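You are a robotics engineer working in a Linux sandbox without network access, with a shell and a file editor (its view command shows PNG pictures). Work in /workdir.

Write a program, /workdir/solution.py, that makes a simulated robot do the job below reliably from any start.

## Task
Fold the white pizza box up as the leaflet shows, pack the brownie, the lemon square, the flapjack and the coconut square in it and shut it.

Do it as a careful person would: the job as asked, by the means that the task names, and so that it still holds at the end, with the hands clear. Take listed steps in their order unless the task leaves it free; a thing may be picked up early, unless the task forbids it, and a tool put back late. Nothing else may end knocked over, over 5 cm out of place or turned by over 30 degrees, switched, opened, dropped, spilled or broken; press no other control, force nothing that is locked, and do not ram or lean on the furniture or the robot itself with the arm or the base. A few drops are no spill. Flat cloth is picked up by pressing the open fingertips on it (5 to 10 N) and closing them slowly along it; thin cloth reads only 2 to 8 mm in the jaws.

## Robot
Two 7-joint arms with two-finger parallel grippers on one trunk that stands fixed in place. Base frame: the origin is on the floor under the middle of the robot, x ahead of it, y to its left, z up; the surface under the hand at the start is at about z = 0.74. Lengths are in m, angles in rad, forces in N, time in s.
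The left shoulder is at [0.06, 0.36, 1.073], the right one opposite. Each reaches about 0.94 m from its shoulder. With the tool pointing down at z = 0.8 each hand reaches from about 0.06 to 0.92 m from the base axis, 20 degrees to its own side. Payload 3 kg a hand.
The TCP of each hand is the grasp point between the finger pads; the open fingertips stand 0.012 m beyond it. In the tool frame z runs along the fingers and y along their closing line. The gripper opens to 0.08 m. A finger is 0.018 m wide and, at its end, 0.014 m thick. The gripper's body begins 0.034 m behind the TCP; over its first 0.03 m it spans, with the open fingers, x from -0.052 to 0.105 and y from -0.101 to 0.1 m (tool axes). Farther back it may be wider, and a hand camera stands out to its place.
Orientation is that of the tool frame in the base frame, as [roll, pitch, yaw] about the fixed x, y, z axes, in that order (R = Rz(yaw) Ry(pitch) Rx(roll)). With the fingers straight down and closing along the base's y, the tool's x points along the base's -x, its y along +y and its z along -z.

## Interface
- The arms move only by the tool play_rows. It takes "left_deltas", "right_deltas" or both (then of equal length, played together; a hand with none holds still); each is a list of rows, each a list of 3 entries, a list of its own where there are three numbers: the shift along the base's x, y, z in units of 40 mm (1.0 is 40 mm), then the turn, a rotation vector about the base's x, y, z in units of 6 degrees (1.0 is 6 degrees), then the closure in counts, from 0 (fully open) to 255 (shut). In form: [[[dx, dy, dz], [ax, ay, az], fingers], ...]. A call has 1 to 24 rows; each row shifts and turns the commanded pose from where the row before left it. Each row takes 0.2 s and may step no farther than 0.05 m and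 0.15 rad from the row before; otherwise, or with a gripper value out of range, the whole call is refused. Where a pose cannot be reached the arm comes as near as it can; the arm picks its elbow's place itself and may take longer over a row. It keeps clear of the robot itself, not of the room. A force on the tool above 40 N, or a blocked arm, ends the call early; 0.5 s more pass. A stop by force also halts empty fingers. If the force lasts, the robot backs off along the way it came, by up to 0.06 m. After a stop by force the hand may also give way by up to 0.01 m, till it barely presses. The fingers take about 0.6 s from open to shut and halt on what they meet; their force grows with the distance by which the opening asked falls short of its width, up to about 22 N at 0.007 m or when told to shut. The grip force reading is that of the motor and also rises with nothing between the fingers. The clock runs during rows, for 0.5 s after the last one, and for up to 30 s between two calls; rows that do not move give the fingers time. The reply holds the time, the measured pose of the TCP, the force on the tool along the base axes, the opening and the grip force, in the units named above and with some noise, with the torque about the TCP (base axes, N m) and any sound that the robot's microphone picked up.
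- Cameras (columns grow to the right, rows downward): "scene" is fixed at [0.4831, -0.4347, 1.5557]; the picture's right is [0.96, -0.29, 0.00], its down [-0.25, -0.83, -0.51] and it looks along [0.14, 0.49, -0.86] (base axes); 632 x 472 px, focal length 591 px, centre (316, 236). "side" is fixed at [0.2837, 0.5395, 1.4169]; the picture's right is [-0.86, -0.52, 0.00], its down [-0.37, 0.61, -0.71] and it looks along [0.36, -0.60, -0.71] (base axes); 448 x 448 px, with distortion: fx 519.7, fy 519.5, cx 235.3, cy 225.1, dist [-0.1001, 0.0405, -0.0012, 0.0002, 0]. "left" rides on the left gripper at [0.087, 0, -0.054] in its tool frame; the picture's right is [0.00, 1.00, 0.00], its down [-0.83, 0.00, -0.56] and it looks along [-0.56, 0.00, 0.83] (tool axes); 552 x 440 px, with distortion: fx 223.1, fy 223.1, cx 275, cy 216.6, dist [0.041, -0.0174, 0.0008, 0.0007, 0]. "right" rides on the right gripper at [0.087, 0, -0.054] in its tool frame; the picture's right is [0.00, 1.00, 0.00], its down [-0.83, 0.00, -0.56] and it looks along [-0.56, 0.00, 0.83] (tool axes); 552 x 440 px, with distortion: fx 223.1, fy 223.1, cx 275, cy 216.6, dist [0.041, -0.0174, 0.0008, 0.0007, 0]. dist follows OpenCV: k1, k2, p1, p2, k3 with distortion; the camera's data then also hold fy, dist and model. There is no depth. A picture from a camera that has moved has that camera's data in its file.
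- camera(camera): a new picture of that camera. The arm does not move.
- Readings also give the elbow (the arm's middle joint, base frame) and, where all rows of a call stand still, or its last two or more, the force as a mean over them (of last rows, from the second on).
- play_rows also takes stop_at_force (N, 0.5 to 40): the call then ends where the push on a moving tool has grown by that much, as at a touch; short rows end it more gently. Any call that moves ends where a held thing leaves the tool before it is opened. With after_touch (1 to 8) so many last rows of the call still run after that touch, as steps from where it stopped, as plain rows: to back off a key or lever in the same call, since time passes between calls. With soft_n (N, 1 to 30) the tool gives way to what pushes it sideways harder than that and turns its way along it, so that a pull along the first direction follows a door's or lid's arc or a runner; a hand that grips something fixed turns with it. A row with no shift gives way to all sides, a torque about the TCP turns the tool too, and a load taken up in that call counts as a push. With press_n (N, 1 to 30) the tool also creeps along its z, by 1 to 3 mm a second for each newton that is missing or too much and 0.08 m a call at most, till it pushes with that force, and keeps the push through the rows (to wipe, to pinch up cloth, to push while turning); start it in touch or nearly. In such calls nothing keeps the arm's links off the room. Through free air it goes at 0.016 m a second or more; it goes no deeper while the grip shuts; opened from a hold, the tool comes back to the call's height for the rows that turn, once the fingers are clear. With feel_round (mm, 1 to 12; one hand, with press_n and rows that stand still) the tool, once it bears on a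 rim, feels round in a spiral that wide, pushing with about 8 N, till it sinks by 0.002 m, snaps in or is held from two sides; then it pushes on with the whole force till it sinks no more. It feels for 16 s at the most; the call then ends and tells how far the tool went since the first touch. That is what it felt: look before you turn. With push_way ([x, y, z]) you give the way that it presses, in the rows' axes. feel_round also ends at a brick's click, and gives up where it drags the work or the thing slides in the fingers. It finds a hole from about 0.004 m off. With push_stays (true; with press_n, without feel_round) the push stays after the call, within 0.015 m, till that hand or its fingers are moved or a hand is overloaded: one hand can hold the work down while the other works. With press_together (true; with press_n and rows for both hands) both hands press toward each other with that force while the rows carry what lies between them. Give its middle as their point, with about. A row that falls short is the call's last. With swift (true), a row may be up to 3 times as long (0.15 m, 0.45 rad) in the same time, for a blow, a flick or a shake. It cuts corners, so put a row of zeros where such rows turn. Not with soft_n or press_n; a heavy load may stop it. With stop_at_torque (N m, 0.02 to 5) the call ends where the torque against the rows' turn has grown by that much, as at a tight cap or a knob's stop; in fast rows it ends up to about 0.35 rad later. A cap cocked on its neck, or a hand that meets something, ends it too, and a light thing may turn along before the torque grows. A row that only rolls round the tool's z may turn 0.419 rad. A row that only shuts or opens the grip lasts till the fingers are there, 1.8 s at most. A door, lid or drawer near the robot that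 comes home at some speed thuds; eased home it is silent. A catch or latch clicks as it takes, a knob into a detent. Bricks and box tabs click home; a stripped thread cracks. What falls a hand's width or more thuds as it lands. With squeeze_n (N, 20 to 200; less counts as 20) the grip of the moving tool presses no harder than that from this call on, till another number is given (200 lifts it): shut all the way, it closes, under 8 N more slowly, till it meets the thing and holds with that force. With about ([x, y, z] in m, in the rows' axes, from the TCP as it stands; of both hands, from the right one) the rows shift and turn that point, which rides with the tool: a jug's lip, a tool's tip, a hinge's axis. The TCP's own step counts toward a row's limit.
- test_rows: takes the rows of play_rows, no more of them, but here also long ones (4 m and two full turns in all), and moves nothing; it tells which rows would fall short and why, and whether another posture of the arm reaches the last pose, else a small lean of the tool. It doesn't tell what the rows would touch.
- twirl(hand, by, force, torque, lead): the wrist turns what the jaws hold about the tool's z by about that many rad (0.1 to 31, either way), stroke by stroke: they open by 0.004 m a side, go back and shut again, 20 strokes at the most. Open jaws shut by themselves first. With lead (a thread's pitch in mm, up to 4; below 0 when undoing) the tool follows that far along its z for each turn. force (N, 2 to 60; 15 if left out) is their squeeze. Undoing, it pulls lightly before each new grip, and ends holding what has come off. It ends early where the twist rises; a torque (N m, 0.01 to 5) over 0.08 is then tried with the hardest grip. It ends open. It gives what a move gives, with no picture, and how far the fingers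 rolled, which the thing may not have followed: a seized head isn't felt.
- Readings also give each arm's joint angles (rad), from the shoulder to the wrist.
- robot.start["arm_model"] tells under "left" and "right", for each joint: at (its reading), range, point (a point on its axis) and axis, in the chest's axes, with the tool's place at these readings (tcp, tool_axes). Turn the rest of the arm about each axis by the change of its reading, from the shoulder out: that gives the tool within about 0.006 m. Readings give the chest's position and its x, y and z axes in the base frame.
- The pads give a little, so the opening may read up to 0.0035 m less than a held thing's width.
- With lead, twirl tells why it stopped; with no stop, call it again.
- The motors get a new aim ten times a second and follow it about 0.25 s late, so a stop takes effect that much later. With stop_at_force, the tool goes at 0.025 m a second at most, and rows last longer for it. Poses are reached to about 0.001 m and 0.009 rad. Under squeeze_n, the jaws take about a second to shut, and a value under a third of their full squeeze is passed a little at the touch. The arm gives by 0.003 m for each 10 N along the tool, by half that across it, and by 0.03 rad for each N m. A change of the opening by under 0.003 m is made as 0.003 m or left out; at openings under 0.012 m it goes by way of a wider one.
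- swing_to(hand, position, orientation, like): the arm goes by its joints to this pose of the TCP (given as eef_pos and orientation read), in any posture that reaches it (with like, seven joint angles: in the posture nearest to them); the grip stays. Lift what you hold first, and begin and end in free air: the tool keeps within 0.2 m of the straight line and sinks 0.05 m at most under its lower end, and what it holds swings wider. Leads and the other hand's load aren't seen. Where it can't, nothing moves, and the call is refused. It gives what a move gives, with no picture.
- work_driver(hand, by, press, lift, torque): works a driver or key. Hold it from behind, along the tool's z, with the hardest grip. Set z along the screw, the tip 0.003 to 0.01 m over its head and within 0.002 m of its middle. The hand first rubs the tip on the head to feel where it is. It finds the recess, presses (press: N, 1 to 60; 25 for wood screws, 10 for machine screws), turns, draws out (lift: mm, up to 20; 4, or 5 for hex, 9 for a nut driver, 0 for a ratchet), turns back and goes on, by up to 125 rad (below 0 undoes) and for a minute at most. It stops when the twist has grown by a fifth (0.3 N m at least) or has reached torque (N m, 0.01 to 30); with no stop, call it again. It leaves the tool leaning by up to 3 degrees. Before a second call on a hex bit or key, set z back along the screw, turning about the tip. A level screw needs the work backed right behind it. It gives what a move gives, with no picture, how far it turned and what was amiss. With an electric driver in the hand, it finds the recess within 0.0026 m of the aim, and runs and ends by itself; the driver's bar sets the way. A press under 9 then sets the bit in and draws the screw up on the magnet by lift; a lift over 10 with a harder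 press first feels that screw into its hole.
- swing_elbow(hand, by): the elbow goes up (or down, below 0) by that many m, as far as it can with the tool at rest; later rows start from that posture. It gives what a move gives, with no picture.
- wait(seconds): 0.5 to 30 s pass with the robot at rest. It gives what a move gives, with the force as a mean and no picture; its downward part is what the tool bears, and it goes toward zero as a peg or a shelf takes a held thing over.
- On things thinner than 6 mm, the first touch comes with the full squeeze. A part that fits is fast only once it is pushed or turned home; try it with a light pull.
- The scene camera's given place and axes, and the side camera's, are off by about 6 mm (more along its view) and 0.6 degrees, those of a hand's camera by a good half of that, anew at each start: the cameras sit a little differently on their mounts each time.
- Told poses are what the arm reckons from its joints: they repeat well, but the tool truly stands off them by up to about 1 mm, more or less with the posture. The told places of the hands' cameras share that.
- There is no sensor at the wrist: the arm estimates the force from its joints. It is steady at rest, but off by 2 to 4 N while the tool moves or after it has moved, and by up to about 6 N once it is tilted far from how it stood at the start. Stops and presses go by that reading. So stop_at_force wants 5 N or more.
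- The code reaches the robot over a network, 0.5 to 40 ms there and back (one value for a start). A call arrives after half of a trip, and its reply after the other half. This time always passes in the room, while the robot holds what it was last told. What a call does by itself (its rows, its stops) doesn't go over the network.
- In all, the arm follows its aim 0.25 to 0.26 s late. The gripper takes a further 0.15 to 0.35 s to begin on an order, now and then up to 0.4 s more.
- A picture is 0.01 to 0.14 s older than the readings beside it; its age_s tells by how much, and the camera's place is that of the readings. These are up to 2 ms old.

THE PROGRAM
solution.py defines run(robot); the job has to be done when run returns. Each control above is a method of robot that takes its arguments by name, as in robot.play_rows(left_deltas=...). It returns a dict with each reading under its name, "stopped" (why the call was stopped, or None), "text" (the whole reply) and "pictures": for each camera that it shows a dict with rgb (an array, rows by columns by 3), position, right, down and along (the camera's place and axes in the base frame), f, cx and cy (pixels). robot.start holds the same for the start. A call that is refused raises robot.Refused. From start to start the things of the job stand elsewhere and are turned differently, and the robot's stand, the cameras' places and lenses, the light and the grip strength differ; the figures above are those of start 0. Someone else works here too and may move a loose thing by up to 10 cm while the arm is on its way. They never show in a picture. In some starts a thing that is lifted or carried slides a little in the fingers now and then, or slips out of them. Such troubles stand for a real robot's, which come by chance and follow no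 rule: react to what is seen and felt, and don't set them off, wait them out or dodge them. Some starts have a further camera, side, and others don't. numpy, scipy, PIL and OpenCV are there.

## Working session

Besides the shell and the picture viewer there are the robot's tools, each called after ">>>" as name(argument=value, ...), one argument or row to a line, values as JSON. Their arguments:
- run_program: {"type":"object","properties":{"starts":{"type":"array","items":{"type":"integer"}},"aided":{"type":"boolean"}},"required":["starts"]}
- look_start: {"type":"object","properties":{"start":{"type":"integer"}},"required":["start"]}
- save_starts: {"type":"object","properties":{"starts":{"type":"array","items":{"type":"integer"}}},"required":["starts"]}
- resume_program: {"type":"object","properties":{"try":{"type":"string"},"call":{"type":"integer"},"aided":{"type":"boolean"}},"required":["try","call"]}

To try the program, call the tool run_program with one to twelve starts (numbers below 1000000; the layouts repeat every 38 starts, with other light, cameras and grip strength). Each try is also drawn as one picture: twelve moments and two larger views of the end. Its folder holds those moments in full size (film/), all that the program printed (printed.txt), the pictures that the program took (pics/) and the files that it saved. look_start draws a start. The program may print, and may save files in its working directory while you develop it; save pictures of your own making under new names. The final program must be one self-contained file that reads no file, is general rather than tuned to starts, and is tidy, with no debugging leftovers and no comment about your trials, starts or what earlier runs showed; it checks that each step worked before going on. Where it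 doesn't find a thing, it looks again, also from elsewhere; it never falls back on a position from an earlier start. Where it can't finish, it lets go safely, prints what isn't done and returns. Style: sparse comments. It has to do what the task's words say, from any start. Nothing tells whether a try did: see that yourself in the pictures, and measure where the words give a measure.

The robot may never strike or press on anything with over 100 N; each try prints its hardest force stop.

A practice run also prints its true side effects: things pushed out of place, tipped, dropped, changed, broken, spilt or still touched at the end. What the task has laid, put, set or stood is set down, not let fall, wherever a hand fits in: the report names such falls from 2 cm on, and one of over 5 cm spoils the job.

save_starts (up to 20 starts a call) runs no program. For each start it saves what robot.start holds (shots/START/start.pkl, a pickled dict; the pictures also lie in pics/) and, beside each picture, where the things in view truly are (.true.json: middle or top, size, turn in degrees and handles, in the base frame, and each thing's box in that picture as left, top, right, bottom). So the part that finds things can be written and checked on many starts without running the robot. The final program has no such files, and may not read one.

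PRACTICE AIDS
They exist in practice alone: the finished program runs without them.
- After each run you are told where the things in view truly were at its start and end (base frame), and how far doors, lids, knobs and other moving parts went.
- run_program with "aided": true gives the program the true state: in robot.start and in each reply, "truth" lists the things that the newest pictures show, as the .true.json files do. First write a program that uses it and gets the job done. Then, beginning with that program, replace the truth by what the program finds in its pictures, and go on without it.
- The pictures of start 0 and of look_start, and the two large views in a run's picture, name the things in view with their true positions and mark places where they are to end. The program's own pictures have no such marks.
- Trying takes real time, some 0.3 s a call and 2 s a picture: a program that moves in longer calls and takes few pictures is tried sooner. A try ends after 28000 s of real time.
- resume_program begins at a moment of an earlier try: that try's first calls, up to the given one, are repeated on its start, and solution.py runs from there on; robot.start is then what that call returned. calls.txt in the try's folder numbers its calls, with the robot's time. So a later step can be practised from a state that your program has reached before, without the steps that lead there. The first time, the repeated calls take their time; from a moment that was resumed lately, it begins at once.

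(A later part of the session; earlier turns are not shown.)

```bash
cd /workdir; cat src/see.py
```

```text
TABLE = 0.74


def blank_panels():
    """Name: (parent, point of the crease, direction when flat, convex outline) for each panel."""
    def band(half, first, last):
        return [(-half, first), (half, first), (half, last), (-half, last)]

    panels = {'floor': (None, (0, 0), EY, band(0.0817, -0.0867, 0.0867)),
              'front': ('floor', (0, 0.0867), EY, band(0.0817, 0.0867, 0.1347)),
              'top': ('front', (0, 0.1347), EY, band(0.078, 0.1347, 0.1413)),
              'inner': ('top', (0, 0.1413), EY, band(0.078, 0.1413, 0.1865)),
              'back': ('floor', (0, -0.0867), -EY, band(0.0817, -0.0867, -0.1347)),
              'lid': ('back', (0, -0.1347), -EY, band(0.077, -0.1347, -0.2976)),
              'flap': ('lid', (0, -0.2976), -EY, [(-0.072, -0.2976), (0.072, -0.2976), (0.061, -0.3376), (-0.061, -0.3376)])}
    for where, side in (('near', -1), ('far', 1)):
        parts = {'side': ('floor', (0.0817, 0), side * EX, [(0.0817, -0.083), (0.1297, -0.083), (0.1297, 0.083), (0.0817, 0.083)]),
                 'front ear': (where + ' side', (0, 0.083), EY,
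                               [(0.0845, 0.083), (0.128, 0.083), (0.128, 0.123), (0.118, 0.1425), (0.0845, 0.1425)]),
                 'back ear': (where + ' side', (0, -0.083), -EY,
                              [(0.0845, -0.083), (0.128, -0.083), (0.128, -0.119), (0.118, -0.138), (0.0845, -0.138)]),
                 'tab': ('inner', (0, 0.1865), EY, [(0.027, 0.1865), (0.060, 0.1865), (0.060, 0.1898), (0.027, 0.1898)]),
                 'wing': ('lid', (0.077, 0), side * EX,
                          [(0.077, -0.139), (0.094, -0.147), (0.1015, -0.157), (0.117, -0.184), (0.117, -0.276), (0.077, -0.290)])}
        for name, (parent, crease, out, outline) in parts.items():
            panels[f'{where} {name}'] = parent, (side * crease[0], crease[1]), out, [(side * x, y) for x, y in outline]
    return panels


class Blank:
    """The shape of the box, with points spread along the edges of its panels."""

    def __init__(self):
        self.panels = blank_panels()
        self.names = list(self.panels)
        self.bounds, points, normals, owners = [], [], [], []
        for index, (*_, outline) in enumerate(self.panels.values()):
            corners = np.column_stack([outline, np.full(len(outline), CARD / 2)])
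            bounds = []
            for first, last in zip(corners, np.roll(corners, -1, 0)):
                length = np.linalg.norm(last - first)
                normal = np.cross(last - first, EZ) / length
                normal *= np.sign(normal @ (first - corners.mean(0)))
                bounds.append((*normal, normal @ first))
                count = int(length / 0.007)
                points += [first + (last - first) * (part + 0.5) / count for part in range(count)]
                normals += [normal] * count
                owners += [index] * count
            self.bounds.append(np.array(bounds))
        self.points, self.normals, self.owners = np.array(points), np.array(normals), np.array(owners)
        self.cut = ~self.covers(self.points + 0.001 * self.normals)
        self.rim = ~self.covers(self.points + 0.005 * self.normals)

    def covers(self, points, margin=0.0):
        return np.any([(points @ bounds[:, :3].T < bounds[:, 3] + margin).all(-1) for bounds in self.bounds], 0)

    def fold(self, angles):
        """The turn and shift of each panel."""
        placed = {None: (np.eye(3), np.zeros(3))}
        for name, (parent, crease, out, _) in self.panels.items():
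            spin, shift = placed[parent]
            if angles.get(name):
                own, crease = turn(vec(out[1], -out[0], 0), angles[name]), vec(*crease, CARD / 2)
                spin, shift = spin @ own, shift + spin @ (crease - own @ crease)
            placed[name] = spin, shift
        return [np.array([placed[name][part] for name in self.names]) for part in (0, 1)]

    def first_hit(self, folded, eye, points):
        """How far along the way from the eye to each point the nearest panel lies."""
        nearest = np.full(len(points), np.inf)
        for spin, shift, bounds in zip(*folded, self.bounds):
            start, ways = (eye - shift) @ spin, (points - eye) @ spin
            parts = (CARD / 2 - start[2]) / np.where(np.abs(ways[:, 2]) > 1e-9, ways[:, 2], 1e-9)
            inside = ((start + parts[:, None] * ways) @ bounds[:, :3].T < bounds[:, 3]).all(1)
            nearest = np.where(inside & (parts > 0), np.minimum(nearest, parts), nearest)
        return nearest

    def place(self, folded, picked, points):
        owners = self.owners[picked]
        return np.einsum('nij,nj->ni', folded[0][owners], points) + folded[1][owners]

    def edges(self, folded, eye):
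        """The edge points that show as card against something else: indices, and places when flat."""
        spins = folded[0][self.owners]
        points = self.place(folded, slice(None), self.points)
        outward, sight = np.einsum('nij,nj->ni', spins, self.normals), eye - points
        sight /= np.linalg.norm(sight, axis=1)[:, None]
        facing = (spins[:, :, 2] * sight).sum(1)
        face = points + CARD / 2 * np.sign(facing)[:, None] * spins[:, :, 2]
        shown = (self.first_hit(folded, eye, points - 0.001 * outward) > 0.998) & (np.abs(facing) > 0.2)
        brown = self.cut & ((outward * sight).sum(1) > 0.5) & (points[:, 2] > 0.008)
        free = np.isinf(self.first_hit(folded, eye, face + 0.005 * outward)) & (self.cut | (points[:, 2] > 0.008))
        picked = np.flatnonzero(shown & (brown | free))
        return picked, self.points[picked] + CARD / 2 * np.sign(facing[picked])[:, None] * EZ


BLANK = Blank()


def frame(place, mirrored):
    """The axes and origin of the work frame for a box at (x, y, yaw)."""
    return turn(EZ, place[2]) @ np.diag([1.0, -1.0 if mirrored else 1.0, 1.0]), vec(*place[:2], TABLE)


def sample(image, pixels):
    columns, rows = np.moveaxis(pixels, -1, 0)
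    return ndimage.map_coordinates(image, [rows, columns], order=1, mode='nearest')


class View:
    """A picture of a hand camera."""

    def __init__(self, picture, arm, mount, opening=0.08):
        self.picture, self.arm, self.sway = picture, arm, np.zeros(3)
        self.told = np.column_stack([picture[key] for key in ('right', 'down', 'along')])
        self.set_mount(mount)
        self.rgb = cv2.GaussianBlur(picture['rgb'].astype(np.float32), (0, 0), 0.7)
        red, green, blue = np.moveaxis(np.log(self.rgb + 4), 2, 0)
        self.colours = np.dstack([green - red, green - blue, (red + green + blue) / 3])
        self.pale = np.minimum(np.minimum(red, green), blue) - (green - red)
        rows, columns = np.indices(red.shape)
        x, y = np.abs(columns - picture['cx']) / picture['f'], (rows - picture['cy']) / picture['f']
        self.clear = (y < np.where(x > (opening / 2 - 0.005) / 0.105, 0.25, 0.82)).astype(np.float32)
        self.clear[:4] = self.clear[:, :4] = self.clear[:, -4:] = 0
        self.tints = self.card = None

    def set_mount(self, mount):
        self.eye = np.array(self.picture['position']) + self.told @ mount[:3] + self.sway
        self.axes = self.told @ Rotation.from_rotvec(mount[3:]).as_matrix()

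    def set_white(self, white):
        """Gives each pixel its colour against the card's, and its likeness to card."""
        self.tints = self.colours - white
        alike = np.clip(1.25 - np.hypot(self.tints[..., 0], 0.6 * self.tints[..., 1]) / 0.085, 0, 1)
        glare = np.clip((self.rgb.min(2) - 222) / 15, 0, 1)
        self.card = np.maximum(alike * np.clip((self.tints[..., 2] + 1.3) / 0.4, 0, 1), glare)

    def project(self, points):
        x, y, depth = np.moveaxis((points - self.eye) @ self.axes, -1, 0)
        x, y = (np.clip(value / np.maximum(depth, 0.01), -1.6, 1.6) for value in (x, y))
        k1, k2, p1, p2, k3 = self.picture.get('dist', np.zeros(5))
        square = x * x + y * y
        scale = 1 + square * (k1 + square * (k2 + square * k3))
        x, y = x * scale + 2 * p1 * x * y + p2 * (square + 2 * x * x), y * scale + p1 * (square + 2 * y * y) + 2 * p2 * x * y
        return np.stack([self.picture['f'] * x + self.picture['cx'],
                         self.picture.get('fy', self.picture['f']) * y + self.picture['cy']], -1)

    def locate(self, pixel, height):
        """Roughly the point at this height over the table that a pixel shows."""
        ray = self.axes @ vec(*(pixel - vec(self.picture['cx'], self.picture['cy'])), self.picture['f'])
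        return self.eye + ray * (TABLE + height - self.eye[2]) / min(ray[2], -1)

    def shows(self, pixels):
        return sample(self.clear, pixels) > 0.99

    def colour_at(self, points):
        pixels = self.project(points)
        return np.column_stack([sample(self.colours[..., part], pixels[self.shows(pixels)]) for part in range(3)])


STEP = 0.004
GRID = np.stack(np.meshgrid(np.arange(0.1, 1.2, STEP), np.arange(-0.95, 0.95, STEP), indexing='ij'), -1)


def plan_view(view, image, height=0.0):
    """The image as laid out on a level plane, with NaN where the view doesn't show it."""
    pixels = view.project(np.dstack([GRID, np.full(GRID.shape[:2], TABLE + height)]))
    return np.where(view.shows(pixels), sample(image, pixels), np.nan)


class Box:
    """Where the box is and how far its creases are folded, as the pictures show."""

    def __init__(self):
        self.place, self.mirrored = vec(0.6, 0, 0), False
        self.angles = dict.fromkeys(BLANK.names, 0.0)
        self.mounts = {'left': np.zeros(6), 'right': np.zeros(6)}
        self.whites, self.fixed = {}, set()

    def to_base(self, points, place=None):
        axes, origin = frame(self.place if place is None else place, self.mirrored)
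        return origin + points @ axes.T

    def to_work(self, points):
        axes, origin = frame(self.place, self.mirrored)
        return (points - origin) @ axes

    def search(self, views, yaws, mirrorings):
        """Tries the box's outline all over the table."""
        plans = [ndimage.uniform_filter(np.nan_to_num(plan, nan=-1e3), 2)
                 for plan in (plan_view(view, view.pale) for view in views)]
        first, size = np.round((vec(0.4, -0.5) - GRID[0, 0]) / STEP).astype(int), (100, 250)
        folded, best = BLANK.fold(self.angles), -np.inf
        outlines = []
        for view in views:
            eye = self.to_work(view.eye)
            picked, flat = BLANK.edges(folded, eye)
            picked, flat = picked[BLANK.rim[picked]][::2], flat[BLANK.rim[picked]][::2]
            pair = np.array([BLANK.place(folded, picked, flat + off * BLANK.normals[picked]) for off in (-0.007, 0.007)])
            outlines.append(eye + (pair - eye) * eye[2] / (eye[2] - pair[..., 2:]))
        for mirrored in mirrorings:
            for yaw in yaws:
                score = np.zeros(size)
                for plan, outline in zip(plans, outlines):
                    cells = first + np.round((outline @ frame((0, 0, yaw), mirrored)[0].T)[..., :2] / STEP).astype(int)
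                    for pair in cells.transpose(1, 0, 2):
                        inside, outside = (plan[row:row + size[0], column:column + size[1]] for row, column in pair)
                        if inside.shape == outside.shape == size:
                            score += np.clip(inside - outside, -0.3, 0.3) * (np.minimum(inside, outside) > 0)
                if score.max() > best:
                    best, cell = score.max(), first + np.unravel_index(score.argmax(), size)
                    self.place, self.mirrored = vec(*GRID[tuple(cell)], yaw), mirrored

    def learn_white(self, views):
        """Takes each camera's white from the flat blank."""
        spots = self.to_base(np.array([(x, y, CARD) for x in np.linspace(-0.06, 0.06, 7) for y in np.linspace(-0.27, 0.15, 22)]))
        for arm in self.mounts:
            colours = np.vstack([view.colour_at(spots) for view in views if view.arm == arm])
            if len(colours) < 20:
                colours = np.vstack([view.colour_at(spots) for view in views])
            self.whites[arm] = np.median(colours[colours[:, 2] <= np.percentile(colours[:, 2], 70)], 0)
        for view in views:
            view.set_white(self.whites[view.arm])

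    def outline(self):
        """Points on the edges that lie low, in the work frame."""
        points = BLANK.place(BLANK.fold(self.angles), slice(None), BLANK.points)
        return points[(points[:, 2] < 0.035) & (BLANK.rim | (np.abs(points[:, 0]) > 0.08))][::2]

    def cover(self, view):
        """The pixels that the box takes up, and a few more."""
        mask = np.zeros(view.clear.shape, np.uint8)
        for spin, shift, (*_, outline) in zip(*BLANK.fold(self.angles), BLANK.panels.values()):
            corners = view.project(self.to_base(shift + np.column_stack([outline, np.full(len(outline), CARD / 2)]) @ spin.T))
            cv2.fillConvexPoly(mask, np.round(corners).astype(np.int32), 1)
        return cv2.dilate(mask, np.ones((5, 5), np.uint8))

    def edges(self, view, folded):
        """The edge points that a view should show, with their pixels and outward normals."""
        picked, flat = BLANK.edges(folded, self.to_work(view.eye))
        normals = BLANK.normals[picked]
        pixels, along, out = (view.project(self.to_base(BLANK.place(folded, picked, flat + off)))
                              for off in (0, 0.001 * np.cross(normals, EZ), 0.001 * normals))
        across = (along - pixels)[:, ::-1] * vec(1, -1)
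        across *= (np.sign((across * (out - pixels)).sum(1)) / (np.linalg.norm(across, axis=1) + 1e-9))[:, None]
        shown = view.shows(pixels)
        return picked[shown], flat[shown], pixels[shown], across[shown]

    def contrast(self, views, angles):
        """For each edge point that should show, how clearly it does."""
        folded, found = BLANK.fold(angles), []
        for view in views:
            pixels, across = self.edges(view, folded)[2:]
            inside, outside = ([sample(view.card, pixels + side * off * across) for off in (1.5, 3)] for side in (-1, 1))
            found.append(np.max(inside, 0) - np.min(outside, 0))
        return np.concatenate(found)

    def still_there(self, view):
        expected, (_, picked, *_) = self.matches(view, BLANK.fold(self.angles), 6)
        print('# there', len(picked), expected, file=LOG)
        return len(picked) >= 0.2 * expected

    def scan(self, views, options):
        """Takes the one of these sets of angles that fits best."""
        self.angles.update(max(options, key=lambda option: (self.contrast(views, {**self.angles, **option}) - 0.4).sum()))

    def matches(self, view, folded, reach):
        """The edge points that a view should show, each with the nearest edge in the picture."""
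        picked, flat, pixels, across = self.edges(view, folded)
        offsets = np.arange(-reach - 3, reach + 3.1, 0.5)
        lines, middles = pixels[:, None] + offsets[:, None] * across[:, None], offsets[2:-2]
        card = sample(view.card, lines)
        drop = (card[:, :-4] - card[:, 4:]) * (np.abs(middles) <= reach)
        peak = middles[(drop * (1 - 0.4 * np.abs(middles) / reach)).argmax(1)]
        rgb = np.array([sample(view.rgb[..., part], lines) for part in range(3)])
        weights = ((rgb[..., :-4] - rgb[..., 4:]) ** 2).sum(0) * (np.abs(middles - peak[:, None]) < 2.1) + 1e-9
        targets = pixels + (weights @ middles / weights.sum(1))[:, None] * across
        good = drop.max(1) > 0.3
        return len(picked), (view, picked[good], flat[good], targets[good], across[good])

    def refine(self, views, reach, calibrate=False):
        """Draws the model onto the nearest edges; tells what share of it then lies on one."""
        expected, matches = zip(*[self.matches(view, BLANK.fold(self.angles), reach) for view in views])
        names = [name for name, angle in self.angles.items() if angle and name not in self.fixed]
        arms = list(self.mounts) if calibrate else []
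        # Value, expected value and spread of all that is fitted; a view's sway stands for the arm's own errors.
        parts = [(self.place, self.place, vec(0.02, 0.02, 6))]
        parts += [(vec(self.angles[name]), vec(self.angles[name]), vec(2.0)) for name in names]
        parts += [(view.sway, np.zeros(3), np.full(3, 0.0005)) for view in views]
        parts += [(self.mounts[arm], np.zeros(6), np.repeat([0.003, 0.004], 3)) for arm in arms]
        start, prior, spread = map(np.concatenate, zip(*parts))
        cuts = np.cumsum([len(part[0]) for part in parts])[:-1]

        def misses(steps):
            values = iter(np.split(prior + steps * spread, cuts))
            self.place = next(values)
            self.angles.update({name: next(values)[0] for name in names})
            for view in views:
                view.sway = next(values)
            self.mounts.update({arm: next(values) for arm in arms})
            folded, out = BLANK.fold(self.angles), []
            for view, picked, flat, targets, across in matches:
                view.set_mount(self.mounts[view.arm])
                out.append(((view.project(self.to_base(BLANK.place(folded, picked, flat))) - targets) * across).sum(1))
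            return np.concatenate(out)

        def robust(steps):
            off, scale = misses(steps), max(reach / 6, 0.5)
            return np.concatenate([np.sign(off) * np.sqrt(np.log1p((off / scale) ** 2)), steps])

        fit = optimize.least_squares(robust, (start - prior) / spread, max_nfev=8)
        return (np.abs(misses(fit.x)) < 1.5).sum() / max(sum(expected), 1)
```

```bash
cd /workdir; cat src/room.py src/fold.py
```

```text
CAKE, CAKE_HEIGHT = 0.048, 0.022
# The top of each cake against the card's white: its range of hues, least saturation and range of brightness.
CAKE_COLOURS = {'brownie': (132, 170, 0.18, -3.0, -0.6), 'lemon square': (85, 107, 0.40, -1.4, 0.6),
                'flapjack': (114, 130, 0.30, -1.6, 0.4), 'coconut square': (175, 225, 0.14, -1.0, 0.6)}
FAN = np.array([(cos(angle), sin(angle)) for angle in range(0, 360, 15)])
CAKE_POINTS = np.array([(*(0.020 * vec(x, y) + (0.004 - bevel) * way), z)
                        for x in (-1, 1) for y in (-1, 1) for way in FAN[::2] if way[0] * x > -0.01 and way[1] * y > -0.01
                        for bevel, z in ((0.001, 0), (0, 0.002), (0, CAKE_HEIGHT - 0.002), (0.002, CAKE_HEIGHT))])


def patches(mask, least):
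    """The connected parts of a mask that have at least so many pixels."""
    labels, count = ndimage.label(mask)
    return [labels == index for index in np.flatnonzero(np.bincount(labels.ravel())[1:] >= least) + 1]


def hull(mask):
    return cv2.fillConvexPoly(np.zeros(mask.shape, np.uint8), cv2.convexHull(cv2.findNonZero(mask.astype(np.uint8))), 1) > 0


def rectangle(mask):
    corners = cv2.boxPoints(cv2.minAreaRect(cv2.findNonZero(mask.astype(np.uint8))))
    return cv2.fillConvexPoly(np.zeros(mask.shape, np.uint8), np.round(corners).astype(np.int32), 1) > 0


def cake_colours(view):
    """Which cake's top each pixel looks like, counted from 1, and how much like any cake it is."""
    across, along, brightness = np.moveaxis(view.tints, 2, 0)
    hue, saturation = np.degrees(np.arctan2(along, across)) % 360, np.hypot(across, along)
    tops = np.zeros(hue.shape, int)
    for label, (first, last, least, darkest, brightest) in enumerate(CAKE_COLOURS.values(), 1):
        alike = (hue > first) & (hue < last) & (saturation > least) & (brightness > darkest) & (brightness < brightest)
        tops[ndimage.binary_opening(alike, np.ones((4, 4)))] = label
    return tops, saturation * (hue > 85) * (hue < 225) / np.where(hue > 170, 0.12, 0.22)


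def cake_masks(view, name):
    """The pixels of a cake's colour: with the darker sides next to them, and without."""
    tops, warmth = cake_colours(view)
    away, nearest = ndimage.distance_transform_edt(tops == 0, return_indices=True)
    mine = tops[tuple(nearest)] == list(CAKE_COLOURS).index(name) + 1
    darkness = np.maximum(-0.9 - view.tints[..., 2], 0) / 0.7
    for mask in ((away < 40) & (warmth + darkness > 1), (away < 12) & (warmth > 1.2)):
        mask = ndimage.binary_opening(ndimage.binary_fill_holes(ndimage.binary_closing(mask & mine)), np.ones((5, 5)))
        # Blur makes a dark thing look smaller.
        yield (ndimage.binary_dilation(mask, np.ones((3, 3))) if name == 'brownie' else mask) & (view.clear > 0)


def fit_cake(shapes, height):
    """The misfit, foot and yaw of the cake that has these outlines; two views also give its height."""
    pixels = [np.argwhere(shape)[:, ::-1] for _, shape in shapes]
    extents = [(points @ FAN.T).max(0) + 0.3 for points in pixels]
    start = shapes[0][0].locate(pixels[0].mean(0), height + CAKE_HEIGHT / 2)
    scales = [(start - view.eye) @ view.axes[:, 2] / view.picture['f'] for view, _ in shapes]
    if not 0.03 < np.ptp(pixels[0], axis=0).max() * scales[0] < 0.11:
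        return np.inf, start, 0.0

    def foot(values):
        return vec(*values[:2], TABLE + height + values[2] * (len(shapes) > 1))

    def misses(values):
        points = foot(values) + CAKE_POINTS @ turn(EZ, values[3]).T
        return np.concatenate([((view.project(points) @ FAN.T).max(0) - extent) * scale
                               for (view, _), extent, scale in zip(shapes, extents, scales)])

    fit = min((optimize.least_squares(misses, [*start[:2], 0, yaw], x_scale=[1, 1, 1, 2000], loss='soft_l1', f_scale=0.001,
                                      max_nfev=15) for yaw in (0, 30, 60)), key=lambda fit: fit.cost)
    return np.abs(fit.fun).mean(), foot(fit.x), (fit.x[3] + 45) % 90 - 45


def sightings(view, name, height=0.006):
    """(misfit, foot, yaw, outline) of all in a view that looks like this cake, the likeliest first."""
    found = []
    for patch in (patch for mask in cake_masks(view, name) for patch in patches(mask, 80)):
        shape = hull(patch)
        ring = cv2.dilate(shape.astype(np.uint8), np.ones((9, 9), np.uint8)) > cv2.dilate(shape.astype(np.uint8), None)
        if patch.sum() > 0.7 * shape.sum() and np.percentile(view.tints[ring, 2], 60) > -1.2:
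            misfit, foot, yaw = fit_cake([(view, shape)], height)
            found.append((misfit + 0.003 * (view.clear[ring] == 0).mean(), foot, yaw, (view, shape)))
    return sorted((sighting for sighting in found if sighting[0] < 0.004), key=lambda sighting: sighting[0])


def slide_in_hand(view, name, corners, axes):
    """How far along the tool's x and z a held cake lies from these corners; None where it isn't seen."""
    tops, warmth = cake_colours(view)
    likeness = np.clip(4 * warmth / (0.95 if name == 'brownie' else 2.4) - 2, -1, 1)[::2, ::2]
    squeezed = corners - 0.035 * (corners - corners.mean(0))

    def silhouette(slide):
        outline = cv2.convexHull(np.round(view.project(squeezed + axes[:, ::2] @ slide) * 4).astype(np.int32))
        return cv2.fillConvexPoly(np.zeros(likeness.shape, np.uint8), outline, 1, shift=3) > 0

    slide = np.zeros(2)
    for step in (0.004, 0.001):
        slide = max((slide + step * vec(x, z) for x in range(-6, 7) for z in range(-4, 5)),
                    key=lambda slide: likeness[silhouette(slide)].sum() - 4e3 * np.linalg.norm(slide))
    shape = silhouette(slide)
    own = tops[::2, ::2][shape] == list(CAKE_COLOURS).index(name) + 1
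    return slide if likeness[shape].mean() > 0.3 and own.mean() > 0.03 else None


def distances(mask):
    """Each cell's distance from the mask, negative within it."""
    return (ndimage.distance_transform_edt(~mask) - ndimage.distance_transform_edt(mask)) * STEP


class Room:
    """Where the cakes are, and how far each spot of the table is from its edge and from the things on it."""

    def __init__(self):
        self.cakes, self.low = {}, np.zeros(GRID.shape[:2], bool)
        self.to_edge = self.to_any = self.to_tall = None

    def find_cakes(self, views, names):
        for name in names:
            found = [sighting for view in views for sighting in sightings(view, name) if sighting[0] < 0.002]
            self.cakes.pop(name, None)
            if found:
                self.cakes[name] = min(found, key=lambda sighting: sighting[0])[1:3]

    def chart(self, views, box):
        green, wood, card, seen = np.zeros((4, *GRID.shape[:2]), bool)
        for view in views:
            across, along, brightness = np.moveaxis(cv2.GaussianBlur(view.tints, (0, 0), 0.8), 2, 0)
            images = (np.hypot(across - 0.1, 0.6 * (along - 0.055)) < 0.055) & (brightness > -1.0), \
                     (np.hypot(across + 0.21, 0.6 * (along - 0.3)) < 0.1) & (brightness > -1.0), box.cover(view), view.clear
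            for layer, image in zip((green, wood, card, seen), images):
                layer |= plan_view(view, image.astype(np.float32)) > 0.5
        tops = [rectangle(np.any(parts, 0)) for parts in (patches(ndimage.binary_opening(green, iterations=2), 300),
                                                          patches(ndimage.binary_opening(wood, iterations=2), 2500)) if parts]
        if not tops:
            raise Trouble('the table is not in sight')
        table = ndimage.binary_closing(np.any(tops, 0), np.ones((7, 7)))
        things = ndimage.binary_opening(table & ~(green | card | (wood & ~tops[0])), np.ones((3, 3)))
        for foot, _ in self.cakes.values():
            self.low |= np.linalg.norm(GRID - foot[:2], axis=2) < 0.072
        tall = ndimage.binary_opening(things & ~self.low, np.ones((4, 4))) | (~seen & (GRID[..., 0] > 0.5))
        self.to_edge, self.to_any, self.to_tall = -distances(table), distances(things | tall), distances(tall)


class Panel:
    """A panel by a point of its crease, its direction when flat and its length."""

    def __init__(self, x, y, out, length):
        self.crease, self.out, self.length = vec(x, y, CARD / 2), out, length

    def way(self, angle):
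        return cos(angle) * self.out + sin(angle) * EZ

    def point(self, angle, radius, off=0.0):
        """The point at `radius` from the crease and `off` outside the panel's middle plane."""
        return self.crease + radius * self.way(angle) + off * self.way(angle - 90)

    def pad_at(self, corner, lean, aside=0.0):
        """The pose that has the end of the outer finger's pad at `corner`."""
        tilt = turn(-EY, aside)
        return corner - LIFT_OPENING / 2 * tilt @ self.way(-lean), tilt @ posture(-EX, self.out, lean), counts(LIFT_OPENING)


def above_card(hand, x, y):
    return vec(x, y, CARD + 0.008), posture(outer_side(hand)), OPEN


def hold_down(hands, hand, force=20):
    hands.shift(hand, -0.008 * EZ, step=0.002)
    hands.press(hand, force)


def take_card(hands, poses):
    hands.play({hand: [(tip, axes, SHUT)] for hand, (tip, axes, *_) in poses.items()})
    if not all(0.0012 < hands.read(hand, 'opening') < 0.008 for hand in poses):
        raise Trouble('the jaws did not get the card')


LIFT_OPENING, LIFT_LEAN = 0.05, 4.0


def edge_pose(panel, angle, push, sink, aside=0.0):
    """The pose that has the pad's end `push` within the free edge of a panel at `angle`, and `sink` under it."""
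    corner = panel.point(angle, panel.length - push, np.interp(angle, [60, 150], [0, 0.0015])) - sink * EZ
    return panel.pad_at(corner, np.interp(angle, [15, 60, 120], [LIFT_LEAN, 15, 22]), np.interp(angle, [30, 90], [0, aside]))


def before_edge(panel, first=0):
    return edge_pose(panel, first, -0.005, -0.006)


def lift_edge(hands, hand, panel, first, top, aside=0.0):
    """Folds a panel from the angle `first` to `top` with a finger pad pressed on its free edge."""
    push, sink = 0.004, 0.0022
    hands.follow(hand, [edge_pose(panel, first, *offsets) for offsets in
                        ((-0.005, -0.002), (-0.005, sink), (-0.005, sink), (-0.001, sink), (push, sink))])
    # The finger's give tells how hard its pad bears on the edge.
    push += np.clip(2.2 * (0.002 - hands.read(hand, 'opening') + LIFT_OPENING), -0.002, 0.004)
    path = [edge_pose(panel, first, push, sink)] * 2
    for angle in (4, 9, *np.linspace(15, top, max(int(top / 9), 2))):
        if angle > first:
            overlap = np.interp(angle - first / 2, [30, 80, 110, 150 - first / 4], [push, 0.003, 0.003, 0])
            path.append(edge_pose(panel, angle, overlap, np.interp(angle, [40, 80], [sink, 0]), aside))
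    hands.follow(hand, path)


def ear_panel(side, end):
    return Panel(side * (0.104 if end > 0 else 0.114), end * 0.083, end * EY, 0.0595 if end > 0 else 0.055)


def ear_poses(side, end, compact=False, first=0):
    """Where the hand that lifts an ear and the one that holds the blank begin."""
    hand, holder = (FRONT, BACK) if end > 0 else (BACK, FRONT)
    spot = (-side * 0.05, 0.06) if compact else (side * 0.045, -0.205 if end > 0 else 0.128)
    return {hand: before_edge(ear_panel(side, end), first), holder: above_card(holder, *spot)}


def fold_ear(hands, side, end, compact, rest):
    """Folds an ear, which rests at the angle `rest`, so far over that it stays upright."""
    first = np.clip(rest - 14, 0, 45)
    hand, holder = poses = ear_poses(side, end, compact, first)
    hands.travel(poses)
    hold_down(hands, holder, 28 if compact else 22)
    lift_edge(hands, hand, ear_panel(side, end), first, 160 if end > 0 else 163, 12 if side < 0 else 0)
    hands.wait(1.5)
    note(hands, 'pressed')
    hands.shift(hand, -0.07 * hands.aim(hand)[1][:, 2], step=0.02)


def side_pose(hand, side, angle, gap=0.0):
    """The pose that has a fingertip on the cut-off corner of an ear whose side stands at `angle`."""
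    wall = Panel(side * 0.0817, 0.083 * outer_side(hand)[1], side * EX, 0.0463)
    shoulder, reach, grip, ahead = (0.040, -FINGER, SHUT, 0.006) if hand == FRONT else (0.035, 0.04, OPEN, 0.001)
    corner = wall.point(angle, wall.length - 0.003, -shoulder - 0.006) + gap * wall.way(angle + 27)
    if angle > 63:
        corner[2] = wall.point(angle, wall.length, -shoulder)[2]
    if not gap:
        corner -= np.interp(angle, [0, 40, 63, 90], [0.001, 0.003, 0.005, 0.006]) * EZ
        corner -= np.interp(angle, [50, 90], [0, ahead]) * wall.out
    return corner - reach * wall.out, posture(outer_side(hand)), grip


def push_side(hands, hand, side, force, first=0):
    """Stands a side up, and keeps pressing on its ear."""
    hands.travel({hand: side_pose(hand, side, first, 0.007)}, height=0.09)
    hands.follow(hand, [side_pose(hand, side, angle) for angle in (*range(first, 72, 8), 72, 77, 81, 85, 88, 90)])
    if hands.force(hand)[2] < 3:
        raise Trouble('a side did not come up')
    hands.press(hand, force)


def raise_sides(hands):
    hands.travel({BACK: above_card(BACK, 0.0, -0.15), FRONT: (vec(0.14, 0.083, 0.09), posture(EY), SHUT)})
    hold_down(hands, BACK, 28)
    push_side(hands, FRONT, 1, 14)
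    hands.wait(1.5)
    push_side(hands, FRONT, -1, 16)
    push_side(hands, BACK, 1, 28, 40)
    note(hands, 'sides')


def roll_pose(wall, fold, lean, opening, gap=0.0):
    """The pose that has the back of the inner finger on the outside of the inner wall."""
    front = Panel(0.0, 0.0867, EY, 0.048)
    hinge = front.point(wall, 0.048) + 0.0066 * front.way(wall + fold / 2)
    slope = wall + fold
    edge = hinge + 0.0452 * front.way(slope) + CARD / 2 * front.way(slope - 90)
    corner = edge - 0.011 * front.way(max(slope, 90 - lean)) + gap * EY
    return corner + (FINGER + opening / 2) * front.way(-lean), posture(-EX, EY, lean), counts(opening)


INNER_WALL = Panel(0.0, 0.1395, EY, 0.047)
ROLL_START = roll_pose(0, 22, 5, 0, 0.008)


def roll_front(hands, started):
    """Raises the front wall and rolls the inner wall over the ears, while the back hand holds the sides up."""
    if not started:
        hands.travel({FRONT: before_edge(INNER_WALL)}, height=0.09)
        lift_edge(hands, FRONT, INNER_WALL, 0, 70)
        hands.shift(FRONT, 0.04 * EY + 0.015 * EZ)
        note(hands, 'inner lifted')
    hands.travel({FRONT: ROLL_START}, height=0.1 if started else 0.06)
    hands.follow(FRONT, [roll_pose(*step, 0) for step in ((0, 24, 5), (3, 32, 8), (10, 42, 12), (20, 52, 16), (30, 58, 20))]
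                 + [roll_pose(30, 58, 20, opening) for opening in (0.012, 0.012, 0.024, 0.024, 0.035, 0.035)])
    note(hands, 'half rolled')
    hands.follow(FRONT, [roll_pose(wall, fold, 22, 0.05)
                         for wall, fold in ((40, 62), (50, 65), (60, 68), (70, 70), (80, 73), (90, 76))])
    for inward in (0.0, 0.003, 0.005):
        # The inner wall only clears the ears once the outer finger has the front wall upright.
        hands.follow(FRONT, [(vec(0, y - inward, z), posture(-EX, EY, 22), counts(opening)) for y, z, opening in
                             ((0.086, 0.046, 0.05), (0.086, 0.042, 0.05), (0.083, 0.042, 0.035), (0.079, 0.042, 0.035),
                              (0.074, 0.043, 0.035), (0.069, 0.043, 0.035))])
        if not hands.follow(FRONT, [(vec(0, 0.069 - inward, z), posture(-EX, EY, lean)) for z, lean in
                                    ((0.039, 18), (0.033, 14), (0.027, 12))], stop_at_force=20):
            break
        note(hands, 'blocked')
        hands.follow(FRONT, [roll_pose(90, 76, 22, 0.05)] * 3)
    else:
        raise Trouble('the inner wall does not go down')
    hands.follow(FRONT, [(vec(0, 0.071 - inward / 2, 0.019),)] + [on_wall(0.019, 10, 0.028)] * 2 + [on_wall(0.011, 8, 0.028)] * 2)
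    note(hands, 'rolled')


def on_wall(height, lean, width, grip=None):
    """The pose that has the fingers astride the rolled wall, where that is `width` thick."""
    return vec(0, 0.0882 - width / 2, height), posture(-EX, EY, lean), counts(width) if grip is None else grip


def latch(hands):
    """Pinches the inner wall upright and pushes it down with the palm, till both tabs have clicked into their slots."""
    def move(*path):
        if hands.clicks < 2:
            hands.follow(FRONT, path)

    def bear_down():
        for _ in range(4):
            missing = 34 - hands.force(FRONT)[2]
            if missing > 3:
                move(*[(hands.aim(FRONT)[0] + missing * (hands.drift(FRONT) - 0.00042 * EZ),)] * 3)

    loose = counts(0.0122)
    move(*[on_wall(0.009, 5, 0.020)] * 2)
    move(*[on_wall(0.009, 2, 0.012, SHUT)] * 2)
    for opening in (0.0091, 0.0088, 0.0094, 0.0084) * 3:
        with contextlib.suppress(Trouble):
            for _ in range(5):
                if hands.read(FRONT, 'opening') > 0.011:
                    move(*[on_wall(0.0085, 0, 0.010, SHUT)] * 4)
            move(*[on_wall(0.006, 0, 0.010, loose)] * 3)
            bear_down()
            move(*[on_wall(0.003, 0, 0.010, loose)] * 2, *[on_wall(0.003, 0, 0.010, counts(opening))] * 4)
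            bear_down()
    hands.follow(FRONT, [on_wall(0.009, 0, 0.010, counts(0.06))] * 4, free=True)
    hands.shift(FRONT, 0.07 * EZ, free=True)
    note(hands, 'clicks', hands.clicks)


def make_tray(hands, started):
    hands.clicks = 0
    raise_sides(hands)
    roll_front(hands, started)
    hands.follow(BACK, [(vec(*hands.at(BACK)[0][:2], 0.06),)], step=0.01, free=True)
    latch(hands)


def latch_again(hands):
    hands.travel({FRONT: on_wall(0.019, 0, 0.010, counts(0.045))})
    latch(hands)
```

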